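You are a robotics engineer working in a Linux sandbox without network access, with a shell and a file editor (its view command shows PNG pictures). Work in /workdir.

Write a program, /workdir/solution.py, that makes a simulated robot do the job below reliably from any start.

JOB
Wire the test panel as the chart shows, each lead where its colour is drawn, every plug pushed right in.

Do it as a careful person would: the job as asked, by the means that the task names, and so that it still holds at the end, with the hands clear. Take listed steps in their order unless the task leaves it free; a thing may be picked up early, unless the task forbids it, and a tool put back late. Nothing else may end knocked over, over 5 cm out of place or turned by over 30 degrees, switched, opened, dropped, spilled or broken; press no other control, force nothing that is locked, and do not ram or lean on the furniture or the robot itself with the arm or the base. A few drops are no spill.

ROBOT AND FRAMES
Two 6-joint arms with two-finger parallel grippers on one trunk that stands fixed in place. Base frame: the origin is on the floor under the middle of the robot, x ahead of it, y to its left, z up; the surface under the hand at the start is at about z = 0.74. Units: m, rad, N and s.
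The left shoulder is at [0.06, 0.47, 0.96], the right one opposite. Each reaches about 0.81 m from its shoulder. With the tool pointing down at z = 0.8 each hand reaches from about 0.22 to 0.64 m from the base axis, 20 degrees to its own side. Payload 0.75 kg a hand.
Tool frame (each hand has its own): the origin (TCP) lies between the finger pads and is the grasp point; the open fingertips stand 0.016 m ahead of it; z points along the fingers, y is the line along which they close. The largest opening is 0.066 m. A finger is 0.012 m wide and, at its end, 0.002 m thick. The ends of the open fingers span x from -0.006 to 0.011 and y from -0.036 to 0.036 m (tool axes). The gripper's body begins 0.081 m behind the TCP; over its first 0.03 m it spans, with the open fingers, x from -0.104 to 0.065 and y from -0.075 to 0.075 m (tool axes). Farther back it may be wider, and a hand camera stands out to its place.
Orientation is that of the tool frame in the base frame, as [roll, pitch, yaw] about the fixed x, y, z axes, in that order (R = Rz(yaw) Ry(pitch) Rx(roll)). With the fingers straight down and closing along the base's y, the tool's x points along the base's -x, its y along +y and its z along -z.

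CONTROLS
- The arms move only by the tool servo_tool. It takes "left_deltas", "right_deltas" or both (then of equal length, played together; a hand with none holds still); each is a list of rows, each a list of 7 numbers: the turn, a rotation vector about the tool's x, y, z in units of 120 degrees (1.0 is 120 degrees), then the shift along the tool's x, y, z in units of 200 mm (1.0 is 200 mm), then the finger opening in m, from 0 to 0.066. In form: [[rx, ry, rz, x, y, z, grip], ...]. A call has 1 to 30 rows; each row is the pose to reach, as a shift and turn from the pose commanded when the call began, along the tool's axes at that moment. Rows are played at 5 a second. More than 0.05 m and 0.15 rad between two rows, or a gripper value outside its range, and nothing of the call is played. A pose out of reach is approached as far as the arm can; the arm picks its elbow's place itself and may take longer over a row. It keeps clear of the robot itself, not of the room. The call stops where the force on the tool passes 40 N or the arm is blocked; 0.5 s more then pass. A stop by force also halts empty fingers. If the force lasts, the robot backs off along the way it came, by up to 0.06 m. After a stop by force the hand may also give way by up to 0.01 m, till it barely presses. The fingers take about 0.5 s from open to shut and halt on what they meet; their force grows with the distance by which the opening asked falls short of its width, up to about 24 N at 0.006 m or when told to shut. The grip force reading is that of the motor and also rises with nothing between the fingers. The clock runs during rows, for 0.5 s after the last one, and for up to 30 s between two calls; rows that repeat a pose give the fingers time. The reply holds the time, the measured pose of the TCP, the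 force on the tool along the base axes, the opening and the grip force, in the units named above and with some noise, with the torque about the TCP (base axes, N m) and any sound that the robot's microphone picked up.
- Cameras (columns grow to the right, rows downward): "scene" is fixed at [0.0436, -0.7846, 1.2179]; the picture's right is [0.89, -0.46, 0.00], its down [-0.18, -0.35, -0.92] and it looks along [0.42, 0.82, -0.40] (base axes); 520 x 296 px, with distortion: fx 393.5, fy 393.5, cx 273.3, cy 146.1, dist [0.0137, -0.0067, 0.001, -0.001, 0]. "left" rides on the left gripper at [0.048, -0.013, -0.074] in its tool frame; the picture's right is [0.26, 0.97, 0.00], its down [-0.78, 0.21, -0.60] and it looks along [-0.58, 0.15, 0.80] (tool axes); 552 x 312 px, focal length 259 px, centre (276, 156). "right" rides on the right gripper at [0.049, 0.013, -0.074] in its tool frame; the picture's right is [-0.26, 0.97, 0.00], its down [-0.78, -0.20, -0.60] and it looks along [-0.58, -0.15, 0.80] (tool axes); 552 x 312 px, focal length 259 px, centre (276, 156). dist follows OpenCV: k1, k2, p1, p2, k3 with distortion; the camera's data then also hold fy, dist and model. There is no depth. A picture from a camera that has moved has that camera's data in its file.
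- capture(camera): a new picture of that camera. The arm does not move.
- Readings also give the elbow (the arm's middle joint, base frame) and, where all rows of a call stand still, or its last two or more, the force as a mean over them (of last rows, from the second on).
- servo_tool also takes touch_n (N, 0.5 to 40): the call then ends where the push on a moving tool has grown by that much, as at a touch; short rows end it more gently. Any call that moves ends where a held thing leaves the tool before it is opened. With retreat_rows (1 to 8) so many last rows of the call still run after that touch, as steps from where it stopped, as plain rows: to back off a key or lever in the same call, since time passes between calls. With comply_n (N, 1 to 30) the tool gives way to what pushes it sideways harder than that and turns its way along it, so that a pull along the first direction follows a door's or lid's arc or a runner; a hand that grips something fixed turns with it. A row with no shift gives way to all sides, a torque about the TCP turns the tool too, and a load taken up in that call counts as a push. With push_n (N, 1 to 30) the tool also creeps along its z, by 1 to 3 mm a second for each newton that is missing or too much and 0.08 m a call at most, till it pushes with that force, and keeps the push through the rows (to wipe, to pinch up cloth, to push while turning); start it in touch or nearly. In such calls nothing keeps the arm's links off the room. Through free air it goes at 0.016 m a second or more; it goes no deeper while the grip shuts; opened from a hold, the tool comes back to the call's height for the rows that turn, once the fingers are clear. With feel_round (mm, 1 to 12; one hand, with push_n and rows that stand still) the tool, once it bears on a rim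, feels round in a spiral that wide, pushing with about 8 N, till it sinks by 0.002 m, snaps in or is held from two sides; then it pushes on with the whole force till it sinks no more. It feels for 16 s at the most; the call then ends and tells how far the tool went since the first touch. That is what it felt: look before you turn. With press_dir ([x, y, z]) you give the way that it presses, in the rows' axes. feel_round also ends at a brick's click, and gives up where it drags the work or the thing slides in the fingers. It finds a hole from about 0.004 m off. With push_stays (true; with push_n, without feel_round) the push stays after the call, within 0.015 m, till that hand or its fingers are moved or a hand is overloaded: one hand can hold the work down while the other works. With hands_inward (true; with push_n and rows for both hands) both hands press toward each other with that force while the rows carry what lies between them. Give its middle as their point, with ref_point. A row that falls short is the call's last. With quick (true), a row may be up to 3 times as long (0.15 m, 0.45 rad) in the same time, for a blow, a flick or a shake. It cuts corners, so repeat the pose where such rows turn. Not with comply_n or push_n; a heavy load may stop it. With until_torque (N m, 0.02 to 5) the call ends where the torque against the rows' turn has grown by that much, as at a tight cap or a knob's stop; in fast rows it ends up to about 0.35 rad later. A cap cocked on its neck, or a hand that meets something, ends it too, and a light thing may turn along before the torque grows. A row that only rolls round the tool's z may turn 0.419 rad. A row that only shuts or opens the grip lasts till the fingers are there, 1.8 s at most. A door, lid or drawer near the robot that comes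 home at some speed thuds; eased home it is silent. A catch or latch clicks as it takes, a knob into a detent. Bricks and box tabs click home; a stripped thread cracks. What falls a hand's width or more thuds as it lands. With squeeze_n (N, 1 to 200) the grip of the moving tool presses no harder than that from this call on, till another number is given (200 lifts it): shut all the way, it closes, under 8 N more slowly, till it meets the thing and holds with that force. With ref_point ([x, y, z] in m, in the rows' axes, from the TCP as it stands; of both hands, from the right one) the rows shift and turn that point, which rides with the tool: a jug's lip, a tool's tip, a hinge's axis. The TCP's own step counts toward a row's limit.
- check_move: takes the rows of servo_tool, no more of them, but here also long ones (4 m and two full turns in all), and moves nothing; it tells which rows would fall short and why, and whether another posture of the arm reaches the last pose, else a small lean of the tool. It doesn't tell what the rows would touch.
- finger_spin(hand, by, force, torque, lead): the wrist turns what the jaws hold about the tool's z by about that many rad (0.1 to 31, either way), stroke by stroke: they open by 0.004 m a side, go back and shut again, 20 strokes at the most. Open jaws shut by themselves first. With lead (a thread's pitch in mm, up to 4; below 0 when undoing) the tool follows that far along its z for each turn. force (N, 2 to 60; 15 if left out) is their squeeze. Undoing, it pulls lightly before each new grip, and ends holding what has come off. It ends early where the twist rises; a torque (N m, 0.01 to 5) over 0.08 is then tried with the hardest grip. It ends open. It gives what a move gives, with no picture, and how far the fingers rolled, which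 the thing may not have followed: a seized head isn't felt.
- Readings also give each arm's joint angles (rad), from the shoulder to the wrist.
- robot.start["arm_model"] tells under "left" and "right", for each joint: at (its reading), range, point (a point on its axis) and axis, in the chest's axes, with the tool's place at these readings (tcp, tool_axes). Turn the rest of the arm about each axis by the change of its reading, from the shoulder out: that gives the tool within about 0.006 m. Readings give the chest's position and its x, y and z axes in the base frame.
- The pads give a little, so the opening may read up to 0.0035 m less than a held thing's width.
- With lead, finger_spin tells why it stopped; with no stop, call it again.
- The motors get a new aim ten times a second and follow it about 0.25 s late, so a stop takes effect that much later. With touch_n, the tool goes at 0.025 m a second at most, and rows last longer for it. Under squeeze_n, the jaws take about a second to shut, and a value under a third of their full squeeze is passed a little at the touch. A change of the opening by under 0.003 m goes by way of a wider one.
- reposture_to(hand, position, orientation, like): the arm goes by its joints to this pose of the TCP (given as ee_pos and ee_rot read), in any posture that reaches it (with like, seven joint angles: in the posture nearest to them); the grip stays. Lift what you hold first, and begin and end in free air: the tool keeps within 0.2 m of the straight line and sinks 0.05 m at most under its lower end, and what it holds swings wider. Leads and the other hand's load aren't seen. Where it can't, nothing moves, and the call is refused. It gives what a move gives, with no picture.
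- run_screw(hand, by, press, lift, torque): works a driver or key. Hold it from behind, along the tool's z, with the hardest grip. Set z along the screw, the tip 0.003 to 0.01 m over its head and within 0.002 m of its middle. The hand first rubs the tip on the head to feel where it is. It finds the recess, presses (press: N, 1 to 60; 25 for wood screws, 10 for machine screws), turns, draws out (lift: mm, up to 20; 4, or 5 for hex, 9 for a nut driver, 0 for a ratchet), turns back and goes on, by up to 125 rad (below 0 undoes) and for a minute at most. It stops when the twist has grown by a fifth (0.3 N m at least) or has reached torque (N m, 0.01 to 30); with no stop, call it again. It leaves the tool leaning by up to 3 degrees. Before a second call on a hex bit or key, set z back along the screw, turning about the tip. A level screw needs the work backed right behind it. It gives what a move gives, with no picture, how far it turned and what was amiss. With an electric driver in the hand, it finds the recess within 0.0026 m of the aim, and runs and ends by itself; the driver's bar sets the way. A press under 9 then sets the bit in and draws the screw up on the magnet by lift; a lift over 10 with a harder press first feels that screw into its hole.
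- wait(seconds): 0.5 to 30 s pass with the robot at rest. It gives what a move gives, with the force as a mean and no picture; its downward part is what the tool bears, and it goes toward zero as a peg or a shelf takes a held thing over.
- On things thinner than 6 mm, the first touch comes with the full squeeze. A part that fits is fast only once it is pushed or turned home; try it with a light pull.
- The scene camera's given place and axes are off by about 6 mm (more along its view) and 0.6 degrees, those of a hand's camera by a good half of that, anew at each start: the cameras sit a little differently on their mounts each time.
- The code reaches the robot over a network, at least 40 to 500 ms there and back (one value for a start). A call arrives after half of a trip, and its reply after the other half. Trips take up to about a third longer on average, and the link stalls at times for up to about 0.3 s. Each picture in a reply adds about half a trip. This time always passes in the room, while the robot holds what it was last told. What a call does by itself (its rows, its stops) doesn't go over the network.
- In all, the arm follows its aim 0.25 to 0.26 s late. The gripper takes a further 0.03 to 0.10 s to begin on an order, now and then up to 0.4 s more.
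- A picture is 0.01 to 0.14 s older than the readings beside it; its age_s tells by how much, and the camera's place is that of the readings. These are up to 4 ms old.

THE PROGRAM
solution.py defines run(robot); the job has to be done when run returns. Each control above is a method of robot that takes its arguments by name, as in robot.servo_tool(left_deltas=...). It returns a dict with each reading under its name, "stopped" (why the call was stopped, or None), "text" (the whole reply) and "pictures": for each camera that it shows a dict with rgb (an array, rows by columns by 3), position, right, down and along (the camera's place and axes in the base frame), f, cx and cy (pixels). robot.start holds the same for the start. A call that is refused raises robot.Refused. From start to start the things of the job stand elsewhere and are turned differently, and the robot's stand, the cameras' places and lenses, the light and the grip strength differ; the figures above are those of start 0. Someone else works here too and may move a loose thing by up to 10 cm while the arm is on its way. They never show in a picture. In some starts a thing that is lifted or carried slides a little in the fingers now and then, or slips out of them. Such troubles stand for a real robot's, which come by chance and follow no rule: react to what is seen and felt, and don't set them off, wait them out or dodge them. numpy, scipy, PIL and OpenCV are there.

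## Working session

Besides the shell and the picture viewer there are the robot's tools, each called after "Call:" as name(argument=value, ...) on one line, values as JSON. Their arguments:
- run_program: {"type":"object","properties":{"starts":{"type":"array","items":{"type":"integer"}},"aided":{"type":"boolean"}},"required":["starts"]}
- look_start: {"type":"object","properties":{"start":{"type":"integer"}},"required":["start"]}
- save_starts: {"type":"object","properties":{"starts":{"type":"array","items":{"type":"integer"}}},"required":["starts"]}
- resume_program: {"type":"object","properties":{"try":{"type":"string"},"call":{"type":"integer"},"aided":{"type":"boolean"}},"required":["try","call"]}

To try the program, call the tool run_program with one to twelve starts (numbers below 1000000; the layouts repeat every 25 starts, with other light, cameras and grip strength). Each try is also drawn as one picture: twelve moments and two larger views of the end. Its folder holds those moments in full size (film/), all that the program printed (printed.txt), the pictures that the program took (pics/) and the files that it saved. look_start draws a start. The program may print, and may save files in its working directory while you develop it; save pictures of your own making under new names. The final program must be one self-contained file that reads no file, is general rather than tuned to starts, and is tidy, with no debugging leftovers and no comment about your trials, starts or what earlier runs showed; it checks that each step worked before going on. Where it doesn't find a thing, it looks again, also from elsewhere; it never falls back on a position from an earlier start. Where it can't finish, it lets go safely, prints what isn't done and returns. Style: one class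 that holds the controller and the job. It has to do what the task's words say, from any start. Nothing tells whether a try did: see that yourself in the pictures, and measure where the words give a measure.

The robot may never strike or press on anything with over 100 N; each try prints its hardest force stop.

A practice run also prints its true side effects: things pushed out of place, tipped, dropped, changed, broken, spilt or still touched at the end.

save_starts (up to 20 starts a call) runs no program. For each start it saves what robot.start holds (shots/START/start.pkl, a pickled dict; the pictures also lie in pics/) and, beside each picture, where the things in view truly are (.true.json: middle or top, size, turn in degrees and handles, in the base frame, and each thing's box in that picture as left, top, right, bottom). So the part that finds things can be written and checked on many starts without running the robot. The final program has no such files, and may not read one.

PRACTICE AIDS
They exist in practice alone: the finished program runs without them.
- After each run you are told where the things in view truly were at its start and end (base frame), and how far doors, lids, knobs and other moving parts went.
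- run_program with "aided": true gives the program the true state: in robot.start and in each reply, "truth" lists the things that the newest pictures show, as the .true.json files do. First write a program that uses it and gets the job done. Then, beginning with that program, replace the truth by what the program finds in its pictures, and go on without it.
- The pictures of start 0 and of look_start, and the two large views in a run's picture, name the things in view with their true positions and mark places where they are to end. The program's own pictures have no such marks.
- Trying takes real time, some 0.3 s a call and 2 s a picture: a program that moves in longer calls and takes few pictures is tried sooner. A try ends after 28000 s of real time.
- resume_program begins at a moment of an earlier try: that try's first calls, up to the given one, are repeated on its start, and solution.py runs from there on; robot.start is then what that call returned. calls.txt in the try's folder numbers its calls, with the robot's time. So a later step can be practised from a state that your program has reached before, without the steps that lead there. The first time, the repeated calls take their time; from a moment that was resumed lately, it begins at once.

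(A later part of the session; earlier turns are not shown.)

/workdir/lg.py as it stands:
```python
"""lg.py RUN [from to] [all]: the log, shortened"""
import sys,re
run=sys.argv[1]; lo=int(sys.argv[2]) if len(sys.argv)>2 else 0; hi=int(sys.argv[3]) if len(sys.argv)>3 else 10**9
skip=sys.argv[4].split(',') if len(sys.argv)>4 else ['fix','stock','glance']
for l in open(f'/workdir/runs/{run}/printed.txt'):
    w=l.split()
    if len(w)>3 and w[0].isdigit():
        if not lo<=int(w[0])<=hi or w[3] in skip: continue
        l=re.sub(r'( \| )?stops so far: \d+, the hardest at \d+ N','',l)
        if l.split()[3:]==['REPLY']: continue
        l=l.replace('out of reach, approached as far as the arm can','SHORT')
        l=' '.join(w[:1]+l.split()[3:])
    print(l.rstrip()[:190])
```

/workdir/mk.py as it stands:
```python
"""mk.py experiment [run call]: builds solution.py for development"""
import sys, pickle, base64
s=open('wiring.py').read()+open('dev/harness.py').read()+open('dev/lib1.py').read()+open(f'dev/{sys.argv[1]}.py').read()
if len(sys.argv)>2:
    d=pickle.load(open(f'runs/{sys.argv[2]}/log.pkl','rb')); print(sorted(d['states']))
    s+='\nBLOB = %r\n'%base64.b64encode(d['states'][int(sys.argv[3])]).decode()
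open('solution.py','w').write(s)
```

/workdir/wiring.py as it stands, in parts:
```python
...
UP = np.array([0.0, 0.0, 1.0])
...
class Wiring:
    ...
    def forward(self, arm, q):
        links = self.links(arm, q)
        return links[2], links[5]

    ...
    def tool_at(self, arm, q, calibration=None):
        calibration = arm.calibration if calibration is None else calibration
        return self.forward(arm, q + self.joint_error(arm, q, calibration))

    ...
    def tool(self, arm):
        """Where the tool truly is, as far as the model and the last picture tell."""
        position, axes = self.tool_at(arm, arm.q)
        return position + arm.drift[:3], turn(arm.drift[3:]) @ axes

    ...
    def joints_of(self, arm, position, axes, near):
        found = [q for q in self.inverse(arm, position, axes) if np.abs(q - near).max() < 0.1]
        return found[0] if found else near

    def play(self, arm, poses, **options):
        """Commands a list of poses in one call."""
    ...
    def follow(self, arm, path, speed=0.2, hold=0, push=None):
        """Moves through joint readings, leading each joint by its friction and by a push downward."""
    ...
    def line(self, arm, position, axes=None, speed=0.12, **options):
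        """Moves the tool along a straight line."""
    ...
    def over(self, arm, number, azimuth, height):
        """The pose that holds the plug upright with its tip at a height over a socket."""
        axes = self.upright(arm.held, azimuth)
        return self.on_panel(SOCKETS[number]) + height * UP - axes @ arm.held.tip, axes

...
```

```bash
cd /workdir && python lg.py 030_start0 | sed 's/stopped in row . (right hand): //; s/the commanded pose is now the measured one/CMD=MEAS/; s/the right tool went since the first touch/went/; s/ None$//' | cut -c1-150
```

```text
74 ST tip [-1 0.9 40.5] lean [0.5 -0.9] in hand [16.3 0.1 32.7] 43.8 [0.48 0.47] 1 1 [0.0, 0.8, 1.9]
74 ===== (2, 0) 0.5
81 touch ST tip [4 -0.7 0.5] lean [-0.3 0.4] in hand [16.2 -0 32.8] 43.8 [0.42 0.51] 1 1 [-1.5, -0.7, 7.4]
82 REPLY went: [-0.001, -0.002, -0.0044]
83 REPLY the force on the tool changed by as much as was asked; the commanded pose now lies on the row's line, as far along as the tool got
85 felt 19 s ST tip [2.1 -3.1 -2.8] lean [2.7 1.5] in hand [16.9 -0.3 31.3] 47.6 [0.25 0.28] 1 1 [0.2, 0.0, 1.8]
88 -0.0090 0 ST tip [3.6 -1.5 -2.7] lean [2.4 0.6] in hand [17.7 -0.5 30.1] 50.9 [0.29 0.31] 1 1 [-0.4, -1.1, 9.4]
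91 -0.0140 3 ST tip [9.1 -0.8 -4.2] lean [-0.7 3.4] in hand [17.1 -1.6 30.3] 49 [0.39 0.12] 1 1 [-1.7, -4.9, 15.8]
94 -0.0160 7 ST tip [10.9 -1 -6] lean [-2.1 2] in hand [17.1 -1.4 30.6] 47.4 [0.4 0.19] 1 1 [6.3, 2.1, 18.6]
97 -0.0160 11 ST tip [9.1 -2.9 -14.7] lean [-1.6 1.9] in hand [16.4 -0.3 31.1] 47.1 [0.19 0.2] 1 1 [4.6, 1.6, 19.3]
101 out ST tip [2.3 0.6 16] lean [2.1 -3.9] in hand [15.4 0.8 33] 49.1 [0.18 0.17] 1 1 [1.3, 0.4, -5.8]
101 ===== (-2.5, 0) 0.5
108 touch ST tip [-2.4 1.4 -3.1] lean [-0.4 -1.6] in hand [15 1 33.5] 48.1 [0.22 0.16] 1 1 [-4.1, -4.8, 2.3]
111 -0.0090 0 ST tip [2.6 0.1 -10.3] lean [-4 -2.4] in hand [13.6 1.2 34.8] 44.6 [0.22 0.14] 1 1 [-2.8, -5.1, 3.6]
114 -0.0140 3 ST tip [-0.8 1.9 -15.7] lean [2 -5] in hand [16.2 3.9 32.8] 49.9 [0.09 0.22] 1 1 [-4.7, -5.0, 9.5]
117 -0.0160 7 ST tip [0.7 1.8 -15.8] lean [4.3 -4.1] in hand [15.8 2.9 33.5] 52.8 [0.11 0.23] 1 1 [-5.3, -7.4, 18.8]
120 -0.0160 11 ST tip [1.3 0.4 -15] lean [-0.6 -2] in hand [15.1 1.3 33.2] 48.4 [0.19 0.17] 1 1 [-4.2, -6.1, 19.9]
124 out ST tip [-0.5 0.5 15] lean [0.9 -0.9] in hand [15.7 1.2 32.8] 49.6 [0.16 0.2] 1 1 [1.4, 0.5, -4.5]
124 ===== (0, 2) 0
131 touch ST tip [2.7 3.3 -1.4] lean [-4.1 -2] in hand [14.1 1.4 34.1] 45.3 [0.18 0.16] 1 1 [-1.3, -0.6, 2.0]
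134 -0.0090 0 ST tip [1.2 -0.9 -8.1] lean [-2.8 0] in hand [14.7 0.5 33.3] 46.8 [0.23 0.1] 1 1 [-0.4, 2.2, 2.6]
137 -0.0140 3 ST tip [-1.2 2.4 -15.6] lean [1.3 -4.1] in hand [16.3 4.3 32.9] 50 [0.12 0.25] 1 1 [-5.0, -7.2, 7.5]
140 -0.0160 7 ST tip [0.1 3.5 -15.3] lean [5.4 -4.5] in hand [16.1 3.8 32.3] 54.3 [0.1 0.24] 1 1 [-3.3, 0.0, 17.0]
143 -0.0160 11 ST tip [0.9 2.5 -15.4] lean [4.3 -3.2] in hand [15.9 2.8 32.8] 53.5 [0.16 0.25] 1 1 [-7.3, -8.5, 23.7]
147 out ST tip [2.1 0.7 15.7] lean [-3 -2.7] in hand [14.3 1.5 33.8] 45.8 [0.22 0.33] 1 1 [-0.3, 0.0, -5.4]
147 ===== (0, -2.5) 0
154 touch ST tip [-2.8 -2.2 -1.8] lean [5.1 -0.7] in hand [16 2.9 31.5] 50.5 [0.2 0.14] 1 1 [-1.9, -3.4, 3.7]
157 -0.0090 0 ST tip [0.4 -1 -9.3] lean [-1.8 -0.2] in hand [13.8 1.7 34] 43.8 [0.23 0.18] 1 1 [-4.0, -4.7, 4.2]
160 -0.0140 3 ST tip [0.8 2.5 -16.2] lean [-0.5 -3] in hand [14.5 3.9 34.8] 44.7 [0.16 0.36] 1 1 [-4.4, -6.7, 9.7]
163 -0.0160 7 ST tip [0.5 3.2 -16] lean [0.6 -3.4] in hand [14.8 4.4 34.1] 46 [0.14 0.35] 1 1 [-0.4, -0.8, 12.0]
166 -0.0160 11 ST tip [0.5 3 -16] lean [0.2 -3.4] in hand [14.8 4.2 34.1] 45.7 [0.15 0.38] 1 1 [2.0, 5.4, 11.5]
170 out ST tip [2.1 -0.2 13.8] lean [-3.4 -0.6] in hand [13.1 1.3 35.5] 42.2 [0.18 0.27] 1 1 [2.6, 3.8, -4.8]
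170 ===== (1.5, 1.5) 0.5
177 touch ST tip [-2.1 -0.3 -2.5] lean [3.1 2.9] in hand [15 0.7 32.3] 46 [0.23 0.21] 1 1 [0.8, 0.4, 2.9]
180 -0.0090 0 ST tip [-0.7 -1.9 -9.7] lean [2 2.3] in hand [13.8 0.5 34.6] 44.7 [0.26 0.16] 1 1 [0.9, 0.7, 2.5]
183 -0.0140 3 ST tip [0.9 0.2 -16.4] lean [-0.7 -0.7] in hand [12.2 1.9 36.7] 41.1 [0.24 0.3] 1 1 [-4.3, -7.3, 7.1]
186 -0.0171 7 ST tip [1.2 0.3 -16.3] lean [-1.2 0.2] in hand [12.9 1.2 35.9] 41.4 [0.24 0.29] 1 1 [-5.5, -4.8, 17.9]
189 -0.0171 11 ST tip [1.1 0.5 -16.2] lean [-1.2 0] in hand [12.9 1.3 35.7] 41.4 [0.24 0.27] 1 1 [-5.2, -5.3, 19.6]
193 out ST tip [0.5 1.5 17.1] lean [4.2 -0.4] in hand [13.8 1.8 35.3] 46.3 [0.18 0.12] 1 1 [2.2, 2.3, -4.6]
193 ===== (-2, -2) 0.5
200 touch ST tip [-3.1 -2.4 -1.5] lean [2.8 -0.2] in hand [14.5 2.3 34.2] 49 [0.22 0.12] 1 1 [1.2, 2.4, 3.1]
203 -0.0090 0 ST tip [5.3 -0.5 -10.6] lean [-5.4 0.2] in hand [11.1 0.5 39.3] 41.2 [0.24 0.18] 1 1 [-2.9, -5.5, 2.7]
206 -0.0140 3 ST tip [1.1 1.6 -16.4] lean [-0.8 -2.9] in hand [13.5 3.9 36.3] 44.8 [0.17 0.29] 1 1 [-6.1, -6.5, 7.9]
209 -0.0160 7 ST tip [0.7 0.8 -16.5] lean [0.8 -1.4] in hand [14.3 2.8 35.7] 46.9 [0.24 0.32] 1 1 [0.2, 0.5, 9.9]
212 -0.0160 11 ST tip [0.5 1.1 -16.5] lean [1.2 -1.5] in hand [14.3 3.1 35.6] 47.2 [0.23 0.33] 1 1 [1.4, 2.0, 10.9]
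216 out ST tip [-0.1 -0.4 15.3] lean [4.7 -0.3] in hand [14.7 2.7 35.1] 50.7 [0.11 0.14] 1 1 [0.5, -0.5, -5.4]
216 ===== (-2, 2) 0
223 touch ST tip [-0.7 1 -2.4] lean [-0.4 0.3] in hand [14 2.2 35.4] 50.4 [0.22 0.18] 1 1 [1.2, 1.1, 2.2]
226 -0.0090 0 ST tip [0.7 -1.1 -9] lean [1 0.2] in hand [14.6 2.4 34.9] 51.7 [0.21 0.18] 1 1 [-0.5, 1.0, 2.6]
229 -0.0140 3 ST tip [-1 1.9 -15.9] lean [1.6 -3.3] in hand [15.1 5.8 34.5] 51.3 [0.15 0.28] 1 1 [-2.8, -5.0, 9.1]
232 -0.0160 7 ST tip [0.1 1.8 -16.1] lean [0.8 -1.7] in hand [15.7 4.7 34.3] 51.4 [0.24 0.34] 1 1 [-7.3, -8.7, 19.6]
235 -0.0160 11 ST tip [1.3 1.2 -16.1] lean [-1 -1.1] in hand [15.4 3.5 35] 49.7 [0.17 0.31] 1 1 [5.0, 6.2, 9.5]
239 out ST tip [-1.4 -1.5 16.6] lean [2.4 -0.1] in hand [15.4 3 33] 53 [0.2 0.15] 1 1 [-1.0, -0.5, -5.5]
239 ===== (1.5, -1.5) 0
246 touch ST tip [-0.3 -1.3 -2.1] lean [1.2 0] in hand [16 3.2 31.7] 54.1 [0.18 0.09] 1 1 [-2.3, -2.5, 2.7]
249 -0.0090 0 ST tip [-0.3 0.1 -8.2] lean [2.1 -0.2] in hand [16.1 3.2 32.5] 55.1 [0.2 0.11] 1 1 [-2.8, -4.7, 3.7]
252 -0.0140 3 ST tip [-2.9 1 -14.8] lean [7 -0.9] in hand [17.2 5.2 30.5] 59.7 [0.14 0.22] 1 1 [-3.8, -5.2, 6.6]
255 -0.0160 7 ST tip [-0.3 1.9 -14.4] lean [0.7 -1.2] in hand [15.9 3.7 32.9] 54.3 [0.11 0.17] 1 1 [-0.9, 0.1, 16.7]
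258 -0.0160 11 ST tip [0.6 2.2 -15.4] lean [3.1 -1.1] in hand [16 4.8 33.1] 55.8 [0.11 0.28] 1 1 [-8.0, -9.3, 23.5]
262 out ST tip [0.5 -0.6 17.3] lean [0.2 -0.8] in hand [15.7 3.1 32.2] 53.2 [0.21 0.2] 1 1 [-0.1, -0.2, -4.5]
262 ===== (-3, 0) 0.5
269 touch ST tip [0.2 -0.1 -2.3] lean [-4.4 0.1] in hand [14.1 2.4 34.5] 49 [0.19 0.22] 1 1 [-3.8, -5.5, 3.3]
272 -0.0090 0 ST tip [5 -1.4 -8.6] lean [-4.7 1.2] in hand [14.1 1.9 35.4] 49.1 [0.2 0.2] 1 1 [-4.4, -4.7, 3.0]
275 -0.0140 3 ST tip [0.4 1.1 -14.7] lean [2 -0.9] in hand [16.5 5 31.6] 54.8 [0.15 0.21] 1 1 [-4.8, -7.4, 10.0]
278 -0.0160 7 ST tip [3.9 1.3 -13.8] lean [-2.8 0.1] in hand [14.3 3.1 33.9] 51.2 [0.15 0.23] 1 1 [-2.4, -2.5, 18.7]
281 -0.0160 11 ST tip [1.2 1.6 -14.5] lean [1.7 -0.5] in hand [16.2 4.6 32] 55.3 [0.11 0.19] 1 1 [-5.7, -6.2, 19.3]
285 out ST tip [3.9 -1 13.9] lean [-4.6 0.3] in hand [14.3 2.5 35.1] 48.8 [0.21 0.28] 1 1 [0.1, -1.1, -6.1]
285 ===== (2.5, 0) 0.5
292 touch ST tip [3.5 -0.6 -2.5] lean [0.7 -0.3] in hand [14.2 2.5 34.8] 49.3 [0.23 0.11] 1 1 [1.7, 0.8, 2.4]
295 -0.0090 0 ST tip [0.4 0.2 -10.3] lean [1.3 0.5] in hand [14 2 35.7] 50.1 [0.21 0.15] 1 1 [1.3, 1.6, 2.5]
298 -0.0140 3 ST tip [-0.5 0.2 -15.7] lean [-0.6 -0.1] in hand [14.4 2.9 35.2] 48.2 [0.23 0.24] 1 1 [-4.1, -6.5, 8.4]
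301 -0.0160 7 ST tip [1 1.1 -15.9] lean [-1.4 -0.8] in hand [13.8 3.1 36.1] 47.5 [0.19 0.29] 1 1 [-5.0, -7.7, 17.7]
304 -0.0160 11 ST tip [0.5 1 -16] lean [1 -0.2] in hand [14.6 2.8 35.4] 49.9 [0.2 0.34] 1 1 [-2.6, -1.8, 12.5]
308 out ST tip [2.8 -1 15.4] lean [-3.8 0.6] in hand [12.6 1.2 36.7] 45.3 [0.2 0.23] 1 1 [-0.5, -1.0, -4.9]
```

```bash
cd /workdir && cat > dev/e20.py <<'E'
MUTE = ('fix', 'hold')
def experiment(d):
    arm = d.arms['right']; k = 11; az = 10
    rng = np.random.default_rng(1); out = {}
    tip = lambda q: (lambda p, R: p + R@arm.held.tip)(*d.tool_at(arm, q))
    arm.drift[:] = 0
    for i in range(60):
        mode = ('line', 'arc', 'arc1', 'arc-keep')[i % 4]
        p, R = d.over(arm, k, az, 0.042); d.line(arm, p + np.r_[rng.normal(size=2)*0.002, 0], R, speed=0.04)
        p, R = d.over(arm, k, az, 0.036); d.line(arm, p, R, speed=0.04); a = tip(arm.q); out.setdefault('hover', []).append(1e3*(a - p - R@arm.held.tip))
        way = tip(arm.q + [0, 1e-3, 0, 0, 0, 0]) - a; dq = np.array([0, 1e-3*0.007/-way[2], 0, 0, 0, 0]); way /= -way[2]
        if mode == 'line': p, R = d.tool(arm); d.line(arm, p - 0.007*UP, R, speed=0.02, push=0); way = -UP
        elif mode == 'arc': d.follow(arm, [arm.q + dq*s for s in (0.33, 0.66, 1)], push=0)
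        elif mode == 'arc1': d.follow(arm, [arm.q + dq], push=0)
        else:
            now = d.joints_of(arm, *arm.command, arm.q); d.play(arm, [d.forward(arm, now + dq*s) for s in (0.5, 1)])
        e = tip(arm.q) - a; out.setdefault(mode, []).append(1e3*np.r_[(e + way*e[2])[:2], e[2]])
    for m, e in out.items(): print(m, np.mean(e, 0).round(2), np.std(e, 0).round(2))
    print(way, 1e3*arm.lead)
E
python mk.py e20 026_start0 72
```

```text
[72, 80, 83]
```

Call:
resume_program(try="runs/026_start0", call=72)

```text
start 0: the program ran to its end; ended at 399 s after 180 calls; force stops 0; side effects: green lead a is still touched; picture: runs/031_start0/film.png
truly, at the start (base frame, m): red test lead middle [0.37, -0.336, 0.754]; red test plug middle [0.35, -0.24, 0.757], turned -97.0 degrees; red test plug middle [0.39, -0.24, 0.757], turned -86.0 degrees; orange test lead middle [0.45, 0.276, 0.754]; orange test plug middle [0.43, 0.18, 0.757], turned -96.0 degrees; orange test plug middle [0.47, 0.18, 0.757], turned -84.0 degrees; yellow test lead middle [0.292, -0.066, 0.754]; yellow test plug middle [0.272, 0.03, 0.757], turned -72.0 degrees; yellow test plug middle [0.312, 0.03, 0.757], turned -106.0 degrees; black test lead middle [0.53, -0.336, 0.754]; black test plug middle [0.51, -0.24, 0.757], turned -106.0 degrees; black test plug middle [0.55, -0.24, 0.757], turned -57.0 degrees; pink test lead middle [0.29, 0.276, 0.754]; pink test plug middle [0.27, 0.18, 0.757], turned -116.0 degrees; pink test plug middle [0.31, 0.18, 0.757], turned -57.0 degrees; blue test lead middle [0.53, 0.276, 0.754]
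truly, at the end (base frame, m): red test lead middle [0.37, -0.336, 0.754]; red test plug middle [0.35, -0.24, 0.757], turned -109.0 degrees; red test plug middle [0.39, -0.24, 0.757], turned -86.0 degrees; orange test lead middle [0.45, 0.276, 0.754]; yellow test lead middle [0.292, -0.066, 0.754]; yellow test plug middle [0.272, 0.03, 0.757], turned -72.0 degrees; yellow test plug middle [0.312, 0.03, 0.757], turned -106.0 degrees; black test lead middle [0.53, -0.336, 0.754]; black test plug middle [0.51, -0.24, 0.757], turned -106.0 degrees; black test plug middle [0.55, -0.24, 0.757], turned -57.0 degrees; pink test lead middle [0.29, 0.276, 0.754]; pink test plug middle [0.27, 0.18, 0.757], turned -116.0 degrees; pink test plug middle [0.31, 0.18, 0.757], turned -57.0 degrees; green test lead middle [0.464, -0.139, 0.829]; green test plug middle [0.44, -0.109, 0.846], turned -162.0 degrees; green test plug middle [0.37, -0.193, 0.771], turned 139.0 degrees
hover [ 0.06 -0.01  0.13] [0.73 0.65 0.82]
line [-0.23 -0.09 -7.53] [0.42 0.57 0.57]
arc [ 0.19  0.17 -7.16] [0.46 0.34 0.96]
arc1 [-0.31  0.04 -7.43] [0.41 0.4  0.92]
arc-keep [-0.28  0.2  -7.62] [0.63 0.89 1.42]
[-0.1452 -0.2077 -1.    ] [ 0.8652 -6.2442  4.7384 -7.1567 -0.7757  6.1078  2.1306 13.7301  7.3535  2.44    3.7922  1.3392]
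```

```bash
cd /workdir && ls && ls dev runs | head -100 && wc -l wiring.py && sed -n 1,420p wiring.py
```

```text
dev
lg.py
mk.py
mont.py
off.py
pics
plot.py
runs
shots
solution.py
start0
t.py
v
wiring.py
dev:
an_fing.py
an_fric.py
an_k.py
an_pose.py
an_pose2.py
base.py
e1.py
e10.py
e11.py
e12.py
e13.py
e14.py
e15.py
e16.py
e17.py
e18.py
e19.py
e2.py
e20.py
e3.py
e4.py
e5.py
e6.py
e7.py
e8.py
e9.py
harness.py
job.py
lib1.py
meas1.py
poses.pkl
rings.py
series.pkl
t1.py
t2.py
t3.py
t4.py
t5.py
t_ik.py
wiring_024.py

runs:
003_start12
004_start0
005_start0
006_start0
007_start0
008_start0
008_start1
008_start5
008_start7
009_start0
009_start21
010_start0
010_start21
011_start0
011_start21
011_start7
012_start0
013_start0
014_start0
015_start0
016_start0
017_start0
018_start0
019_start0
020_start0
021_start0
022_start0
023_start0
024_start0
024_start21
024_start7
025_start0
026_start0
027_start0
028_start0
029_start0
030_start0
031_start0
1412 wiring.py
"""Wires the test panel as its chart shows, using the two hand cameras."""
from itertools import islice
from types import SimpleNamespace

import cv2
import numpy as np
from scipy.optimize import least_squares, linear_sum_assignment
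from scipy.spatial.transform import Rotation

HANDS = ("left", "right")
UP = np.array([0.0, 0.0, 1.0])
JOINTS = [0, 1, 3, 4, 5, 6]
OPEN = 0.066
EASY = np.array([0, 0, 0, 0, 1, 0])

# The panel, in its own frame: x away from its front, y to the left, z = 0 on its face.
SOCKETS = np.array([[0.056 * row, 0.038 * k, 0.0]
                    for row, ks in ((1, (3, 2, 0.5, -0.5, -2, -3)),
                                    (0, (3, 2, 1, 0, -1, -2, -3)),
                                    (-1, (3, 2, 0, -2, -3))) for k in ks])
RING = 0.0075
FACE = np.array([0.088, 0.142])
PANEL_HEIGHT = 0.042
TEXEL = 0.0005
# The space kept free for the chart behind the panel: its front at the face's level, half width, top.
CHART = (0.135, 0.19, 0.19)

# A plug, by the distance from the tip of its pin.
PIN, BARREL, PLUG = 0.0155, 0.042, 0.052
RADIUS = 0.0059
MIDDLE = (PIN + BARREL) / 2
# Points of its outline: distance from the tip, radius, angle round the axis, end (or 0), weight.
OUTLINE = np.array(
    [[s, r, side * np.pi / 2, 0, weight] for side in (-1, 1) for s, r, weight in
     [(s, RADIUS, 1.0) for s in np.linspace(PIN + 0.002, BARREL - 0.002, 8)]
     + [(s, 0.0018, 0.4) for s in (0.005, 0.009, 0.013)]
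     + [(BARREL + 0.01 * s, 0.0039 - 0.0012 * s, 0.6) for s in (0.25, 0.55, 0.85)]]
    + [[s, RADIUS - 0.0002, angle, end, 1.0] for s, end in ((PIN, -1), (BARREL, 1))
       for angle in (-1.05, -0.85, -0.65, 0.65, 0.85, 1.05)]
    + [[PIN, RADIUS - 0.0002, angle, -1, 0.7] for angle in (-0.45, 0.45)]
    + [[0.0, 0.0004, angle, -1, 1.0] for angle in (-0.3, 0.3)])

# The outline of an open finger's end in the tool frame.
FINGER = np.array([[0.016, 0.0504, -0.02], [0.0091, 0.0332, 0.016],
                   [-0.0008, 0.0329, 0.0155], [-0.0133, 0.0362, -0.02]])

# The hand's parts, each from one cross-section to another: x from, x to, y from, y to, z.
FINGER_PARTS = [((-0.001, 0.009, 0, 0.002, 0.016), (-0.025, 0.027, 0.003, 0.021, -0.045)),
                ((-0.025, 0.025, 0.004, 0.022, -0.056), (-0.02, 0.02, 0.006, 0.026, -0.08))]
BODY_PARTS = [((-0.023, 0.023, -0.075, 0.075, -0.081), (-0.023, 0.023, -0.075, 0.075, -0.103)),
              ((-0.03, 0.03, -0.025, 0.025, -0.12), (-0.03, 0.03, -0.03, 0.03, -0.22)),
              ((-0.098, -0.055, -0.026, 0.026, -0.095), (-0.105, -0.06, -0.026, 0.026, -0.125)),
              ((0.047, 0.062, -0.022, 0.022, -0.073), (0.05, 0.065, -0.022, 0.022, -0.092))]
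# The place between the pads where a barrel is held, and the openings used round a plug.
PINCH = np.array([0.004, 0.0, 0.0098])
AROUND, CLEAR = 0.03, 0.022
# The angle in degrees between the fingers and a plug that has been turned on the panel's edge.
PIVOTED = 45
# The height over the mat at which a lead held by one plug hangs free, and the lane before the panel.
HANGING = 0.36
LANE = -FACE[0] - 0.06

# How far each joint's command leads its reading: at rest, and more or less while it turns.
LEAD = np.array([0.0, -0.006, 0.0, -0.002, -0.002, 0.0, 0.002, 0.0125, 0.007, 0.004, 0.004, 0.002])
LEAD_SPREAD = np.array([0.001, 0.004, 0.003, 0.006, 0.004, 0.006, 0.001, 0.003, 0.002, 0.002, 0.002, 0.001])
# How far each joint gives way under a torque, in rad per N m.
SOFTNESS = np.array([0.006, 0.0065, 0.004, 0.008, 0.008, 0.008])
# Spread of the joint offsets, the wrist's flex and the camera's mount.
CALIBRATION = np.array([0.025, 0.008, 0.008, 0.06, 0.05, 0.05, 0.012, 0.015, 0.003]
                       + [0.004] * 3 + [0.005] * 3)


def unit(v):
    return v / np.linalg.norm(v, axis=-1, keepdims=True)


def turn(vector):
    return cv2.Rodrigues(np.asarray(vector, float))[0]


def turn_of(matrix):
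    return Rotation.from_matrix(matrix).as_rotvec()


def about_z(a):
    c, s = np.cos(a), np.sin(a)
    return np.array([[c, -s, 0], [s, c, 0], [0, 0, 1]])


def about_y(a):
    c, s = np.cos(a), np.sin(a)
    return np.array([[c, 0, s], [0, 1, 0], [-s, 0, c]])


def leaning(azimuth, tilt, camera_up=False):
    """Tool axes with the fingers tilted from straight down toward an azimuth (degrees)."""
    axes = about_z(np.radians(azimuth)) @ about_y(np.pi - np.radians(tilt))
    return axes @ about_z(np.pi) if camera_up else axes


def sample(image, uv):
    """Bilinear samples of an image at an array of pixel places."""
    flat = np.asarray(uv, np.float32).reshape(-1, 2)
    count = len(flat)
    flat = np.pad(flat, ((0, -count % 256), (0, 0))).reshape(-1, 256, 2)
    out = cv2.remap(image, flat, None, cv2.INTER_LINEAR, borderMode=cv2.BORDER_REPLICATE)
    return out.reshape((-1,) + image.shape[2:])[:count].reshape(uv.shape[:-1] + image.shape[2:])


def skin(parts):
    """Points about a centimetre apart on the surface of parts of the hand."""
    points = []
    for first, last in np.array(parts):
        levels = int(abs(last[4] - first[4]) / 0.011) + 2
        for level, (x0, x1, y0, y1, z) in enumerate(np.linspace(first, last, levels)):
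            xs, ys = (np.linspace(a, b, int((b - a) / 0.012) + 2) for a, b in ((x0, x1), (y0, y1)))
            points += [(x, y, z) for x in xs for y in ys
                       if level == 0 or x in (xs[0], xs[-1]) or y in (ys[0], ys[-1])]
    return np.array(points)


class Trouble(Exception):
    """A step did not work out."""


class Wiring:
    def __init__(self, robot):
        self.robot = robot
        self.reply = robot.start
        self.arms = {hand: self.describe_arm(hand) for hand in HANDS}
        self.panel = None
        self.texture = None
        self.marks = None
        self.leads = []
        self.seated = {}
        self.snaps = 0
        self.skins = skin(FINGER_PARTS), skin(BODY_PARTS)

    def mark(self, name):
        """Hook for development."""

    def note(self, *words, **things):
        """Hook for development."""

    # ------------------------------------------------------------------ arm model

    def describe_arm(self, hand):
        start = self.robot.start
        model = start["arm_model"][hand]
        points = np.array(model["point"])
        upper = points[3] - points[1]
        arm = SimpleNamespace(
            name=hand, side=-model["axis"][0][2], limits=np.array(model["range"])[JOINTS].T,
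            shoulder=points[1] + np.round(start["chest position"], 3),
            upper=np.linalg.norm(upper), fore=np.linalg.norm(points[5] - points[3]),
            hand=np.linalg.norm(model["tcp"] - points[5]),
            bend=np.arctan2(np.cross(UP, upper) @ model["axis"][1], upper[2]) - model["at"][1],
            calibration=np.zeros(len(CALIBRATION)), spread=np.diag(CALIBRATION ** 2),
            lead=LEAD.copy(), lead_spread=np.diag(LEAD_SPREAD ** 2), drift=np.zeros(6), grip=OPEN,
            white=np.ones(3, np.float32), held=None)
        position, axes = self.reading(arm)
        picture = start["pictures"][hand]
        arm.mount = (axes.T @ (picture["position"] - position), axes.T @ self.camera_axes(picture))
        arm.q = np.array(model["at"])[JOINTS]
        arm.command = (position, axes)
        return arm

    def reading(self, arm):
        return (np.array(self.reply[arm.name + "_ee_pos"]),
                Rotation.from_euler("xyz", self.reply[arm.name + "_ee_rot"]).as_matrix())

    @staticmethod
    def camera_axes(picture):
        u, _, v = np.linalg.svd(np.array([picture[k] for k in ("right", "down", "along")]).T)
        return u @ v

    @staticmethod
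    def links(arm, q):
        """Elbow, wrist and TCP, and the axes of the forearm, the wrist and the tool."""
        waist = about_z(-arm.side * q[0])
        fore = waist @ about_y(q[1] + q[2])
        wrist = fore @ about_z(-arm.side * q[3])
        tool = wrist @ about_y(q[4]) @ about_z(-arm.side * q[5])
        elbow = arm.shoulder + arm.upper * (waist @ about_y(q[1] + arm.bend))[:, 2]
        centre = elbow + arm.fore * fore[:, 2]
        return elbow, centre, centre + arm.hand * tool[:, 2], fore, wrist, tool

    def forward(self, arm, q):
        links = self.links(arm, q)
        return links[2], links[5]

    @staticmethod
    def inverse(arm, position, axes):
        """The joint angles of both wrist postures for a pose; none if it is too far."""
        reach = position - arm.hand * axes[:, 2] - arm.shoulder
        cosine = (reach @ reach - arm.upper ** 2 - arm.fore ** 2) / (2 * arm.upper * arm.fore)
        if abs(cosine) > 1:
            return []
        fold = np.arccos(cosine)
        waist = np.arctan2(reach[1], reach[0])
        lift = (np.arctan2(np.hypot(reach[0], reach[1]), reach[2])
                - np.arctan2(arm.fore * np.sin(fold), arm.upper + arm.fore * cosine))
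        w = (about_z(waist) @ about_y(lift + fold)).T @ axes
        return [np.array([-arm.side * waist, lift - arm.bend, fold + arm.bend,
                          -arm.side * np.arctan2(f * w[1, 2], f * w[0, 2]),
                          f * np.arccos(np.clip(w[2, 2], -1, 1)),
                          -arm.side * np.arctan2(f * w[2, 1], -f * w[2, 0])]) for f in (1, -1)]

    def joint_error(self, arm, q, calibration):
        """True minus read joint angles: offsets, and the wrist's flex under the hand's weight."""
        _, _, _, fore, wrist, tool = self.links(arm, q)
        torque = np.cross(0.08 * tool[:, 2] - 0.01 * tool[:, 0], -8.3 * UP)
        load = np.array([-arm.side * fore[:, 2], wrist[:, 1], -arm.side * tool[:, 2]]) @ torque
        return calibration[:6] + np.r_[0, 0, 0, calibration[6:9] * load]

    def tool_at(self, arm, q, calibration=None):
        calibration = arm.calibration if calibration is None else calibration
        return self.forward(arm, q + self.joint_error(arm, q, calibration))

    @staticmethod
    def camera_mount(arm, calibration=None):
        calibration = arm.calibration if calibration is None else calibration
        return arm.mount[0] + calibration[9:12], turn(calibration[12:]) @ arm.mount[1]

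    def camera_at(self, arm, q, calibration=None):
        position, axes = self.tool_at(arm, q, calibration)
        offset, mounting = self.camera_mount(arm, calibration)
        return position + axes @ offset, axes @ mounting

    def tool(self, arm):
        """Where the tool truly is, as far as the model and the last picture tell."""
        position, axes = self.tool_at(arm, arm.q)
        return position + arm.drift[:3], turn(arm.drift[3:]) @ axes

    def postures(self, arm, position, axes, margin=0.1):
        """Joint readings at which the tool truly has this pose."""
        found = []
        for true in self.inverse(arm, position - arm.drift[:3], turn(-arm.drift[3:]) @ axes):
            q = true - self.joint_error(arm, true, arm.calibration)
            q = true - self.joint_error(arm, q, arm.calibration)
            if (q > arm.limits[0] + margin).all() and (q < arm.limits[1] - margin).all() \
                    and q[2] > 0.45:
                found.append(q)
        return found

    def posture(self, arm, position, axes, near=None, margin=0.03):
        near = arm.q if near is None else near
        found = self.postures(arm, position, axes, margin)
        if not found:
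            raise Trouble(f"the {arm.name} arm cannot reach {np.round(position, 3)}")
        return min(found, key=lambda q: np.abs(q - near).sum())

    # --------------------------------------------------------------------- motion

    def call(self, name, **arguments):
        reply = getattr(self.robot, name)(**arguments)
        self.snaps += "snap" in str(reply.get("heard"))
        if name != "capture":
            self.reply = reply
            for arm in self.arms.values():
                coarse = np.array(reply[arm.name + "_joint angles"])[JOINTS]
                arm.q = self.joints_of(arm, *self.reading(arm), coarse)
        return reply

    def joints_of(self, arm, position, axes, near):
        found = [q for q in self.inverse(arm, position, axes) if np.abs(q - near).max() < 0.1]
        return found[0] if found else near

    def play(self, arm, poses, **options):
        """Commands a list of poses in one call."""
        position, axes = arm.command
        rows = [[float(v) for v in np.r_[turn_of(axes.T @ r) / np.radians(120),
                                         axes.T @ (p - position) / 0.2, arm.grip]]
                for p, r in poses]
        reply = self.call("servo_tool", **{arm.name + "_deltas": rows}, **options)
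        arm.command = poses[-1]
        if reply["stopped"] or any("out of reach" in key for key in reply):
            arm.command = self.reading(arm)
            raise Trouble(f"the {arm.name} arm did not get to its goal")

    def follow(self, arm, path, speed=0.2, hold=0, push=None):
        """Moves through joint readings, leading each joint by its friction and by a push downward."""
        start, now = arm.q, self.joints_of(arm, *arm.command, arm.q)
        sense, moved_to, poses = np.zeros(6), arm.q, []
        for q in path:
            moving = np.abs(q - moved_to) > 8e-4
            sense, moved_to = np.where(moving, np.sign(q - moved_to), sense), np.where(moving, q, moved_to)
            aim = q + arm.lead[:6] + sense * arm.lead[6:]
            if push:
                aim = aim - push * SOFTNESS * self.jacobian(arm, q, PINCH)[2]
            last = poses[-1] if poses else arm.command
            for count in range(1, 200):
                part = [self.forward(arm, now + (aim - now) * (i + 1) / count) for i in range(count)]
                if all(np.linalg.norm(a[0] - b[0]) < min(0.045, speed / 5 + 0.012)
                       and np.trace(a[1].T @ b[1]) > 1 + 2 * np.cos(0.14)
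                       for a, b in zip([last] + part, part)):
                    break
            poses += part
            now = aim
        poses += [poses[-1]] * hold
        for first in range(0, len(poses), 24):
            self.play(arm, poses[first:first + 24])
        if push is None:
            self.learn_lead(arm, now - arm.q, sense, np.abs(arm.q - start))

    def jacobian(self, arm, q, point=np.zeros(3)):
        """How a point of the tool shifts and the tool turns with each joint."""
        position, axes = self.forward(arm, q)
        poses = [self.forward(arm, q + change) for change in 1e-5 * np.eye(6)]
        return np.array([np.r_[p - position + (r - axes) @ point, turn_of(r @ axes.T)] for p, r in poses]).T / 1e-5

    def learn_lead(self, arm, lead, sense, way):
        """Updates how far the commands must lead the joints from where a free move ended."""
        arm.lead_spread[:6, :6] += np.diag(LEAD_SPREAD[:6] ** 2) * min(0.01 + way.max(), 0.5)
        inverse = np.linalg.pinv(self.jacobian(arm, arm.q), 0.01)
        noise = inverse @ np.diag([0.0003] * 3 + [0.004] * 3) ** 2 @ inverse.T
        noise += np.diag(np.where((sense != 0) & (way > 0.0015), 0.001 + min(0.02 * way.max(), 0.004), 0.02) ** 2)
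        model = np.c_[np.eye(6), np.diag(sense)]
        gain = arm.lead_spread @ model.T @ np.linalg.inv(model @ arm.lead_spread @ model.T + noise)
        arm.lead = arm.lead + gain @ np.clip(lead - model @ arm.lead, -0.02, 0.02)
        arm.lead_spread = arm.lead_spread - gain @ model @ arm.lead_spread

    def line(self, arm, position, axes=None, speed=0.12, **options):
        """Moves the tool along a straight line."""
        here, now = self.tool(arm)
        twist = turn_of(now.T @ (now if axes is None else axes))
        count = int(max(np.linalg.norm(position - here) * 5 / speed,
                        np.linalg.norm(twist) / 0.1)) + 1
        path = [arm.q]
        for share in np.arange(1, count + 1) / count:
            path.append(self.posture(arm, here + share * (position - here),
                                     now @ turn(share * twist), path[-1]))
        return self.follow(arm, path[1:], speed, **options)

    def swing(self, arm, q):
        """Moves by the joints, easing out at the end."""
        arm.drift = np.zeros(6)
        ease = min(0.5, 0.04 / max(np.abs(q - arm.q).max(), 1e-6))
        return self.follow(arm, [q + (arm.q - q) * ease, q])

    def set_grip(self, arm, opening, **options):
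        arm.grip = opening
        self.play(arm, [arm.command], **options)
        return self.reply[arm.name + "_width"]

    # -------------------------------------------------------------------- cameras

    def look(self, arm):
        """Takes a picture, placed as well as the arm's model and the panel in it allow."""
        picture = self.call("capture", camera=arm.name)["pictures"][arm.name]
        axes = self.camera_axes(picture) @ arm.mount[1].T
        arm.q = self.joints_of(arm, picture["position"] - axes @ arm.mount[0], axes, arm.q)
        rgb = np.ascontiguousarray(picture["rgb"], dtype=np.float32)
        view = SimpleNamespace(arm=arm, q=arm.q, rgb=rgb, grey=rgb.mean(axis=2), f=picture["f"],
                               centre=np.array([picture["cx"], picture["cy"]]) - 0.5, fixed=False,
                               opening=self.reply[arm.name + "_width"], misfit=None)
        view.smooth = cv2.GaussianBlur(rgb, (0, 0), 0.7)
        view.fingers = self.finger_mask(view).astype(np.float32)
        view.position, view.axes = self.camera_at(arm, arm.q)
        if self.texture is not None and not self.fix_on_panel(view):
            position, axes = self.tool(arm)
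            offset, mounting = self.camera_mount(arm)
            view.position, view.axes = position + axes @ offset, axes @ mounting
        return view

    @staticmethod
    def project(view, points, shift=None):
        position, axes = view.position, view.axes
        if shift is not None:
            position, axes = position + shift[:3], turn(shift[3:]) @ axes
        local = (points - position) @ axes
        return local[..., :2] / np.maximum(local[..., 2:], 1e-3) * view.f + view.centre

    @staticmethod
    def rays(view, uv):
        flat = (np.asarray(uv, float) - view.centre) / view.f
        return np.concatenate([flat, np.ones_like(flat[..., :1])], axis=-1) @ view.axes.T

    def on_level(self, view, uv, height):
        """Where the rays of pixels meet a level plane, and their depths there."""
        rays = self.rays(view, uv)
        depth = (height - view.position[2]) / np.minimum(rays[..., 2], -1e-3)
        return view.position + rays * depth[..., None], depth

    @staticmethod
    def inside(view, uv, margin=0):
        return ((uv >= margin) & (uv <= np.array(view.grey.shape[::-1]) - 1 - margin)).all(axis=-1)

    def hand_view(self, view):
        """The same picture with its camera placed in the tool frame."""
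        local = SimpleNamespace(**vars(view))
        local.position, local.axes = self.camera_mount(view.arm)
        return local

    def finger_mask(self, view):
        """The pixels that the fingers may cover."""
        mask = np.zeros(view.grey.shape, np.uint8)
        local = self.hand_view(view)
        body = np.array([[0.011, 0.0, 0.018], [-0.003, 0.0, 0.018], [0.018, 0.019, -0.02],
                         [-0.016, 0.0, -0.02], [0.018, 0.0, -0.02], [-0.022, 0.0, -0.05]])
        base = np.array([[x, y, z] for x in (-0.02, 0.021) for y, z in
                         ((0.0, -0.03), (0.024, -0.028), (0.04, -0.04), (0.04, -0.06), (0.0, -0.06))])
        for side in (-1, 1):
            for part in (body, base):
                uv = self.project(local, (part + [0, view.opening / 2, 0]) * [1, side, 1])
                cv2.fillConvexPoly(mask, cv2.convexHull(np.round(uv).astype(np.int32)), 1)
        return mask > 0

    # ---------------------------------------------------------------------- panel

    def on_panel(self, points, panel=None):
        panel = self.panel if panel is None else panel
        return points @ about_z(panel[3]).T + panel[:3]

    def find_rings(self, view):
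        """Centres and long diameters of dark ellipses on a light ground."""
        grey = cv2.resize(view.grey, None, fx=2, fy=2, interpolation=cv2.INTER_CUBIC)
        shade = grey / (cv2.morphologyEx(grey, cv2.MORPH_CLOSE, np.ones((75, 75), np.uint8)) + 5)
        rings = []
        for level in (0.6, 0.45, 0.75):
```

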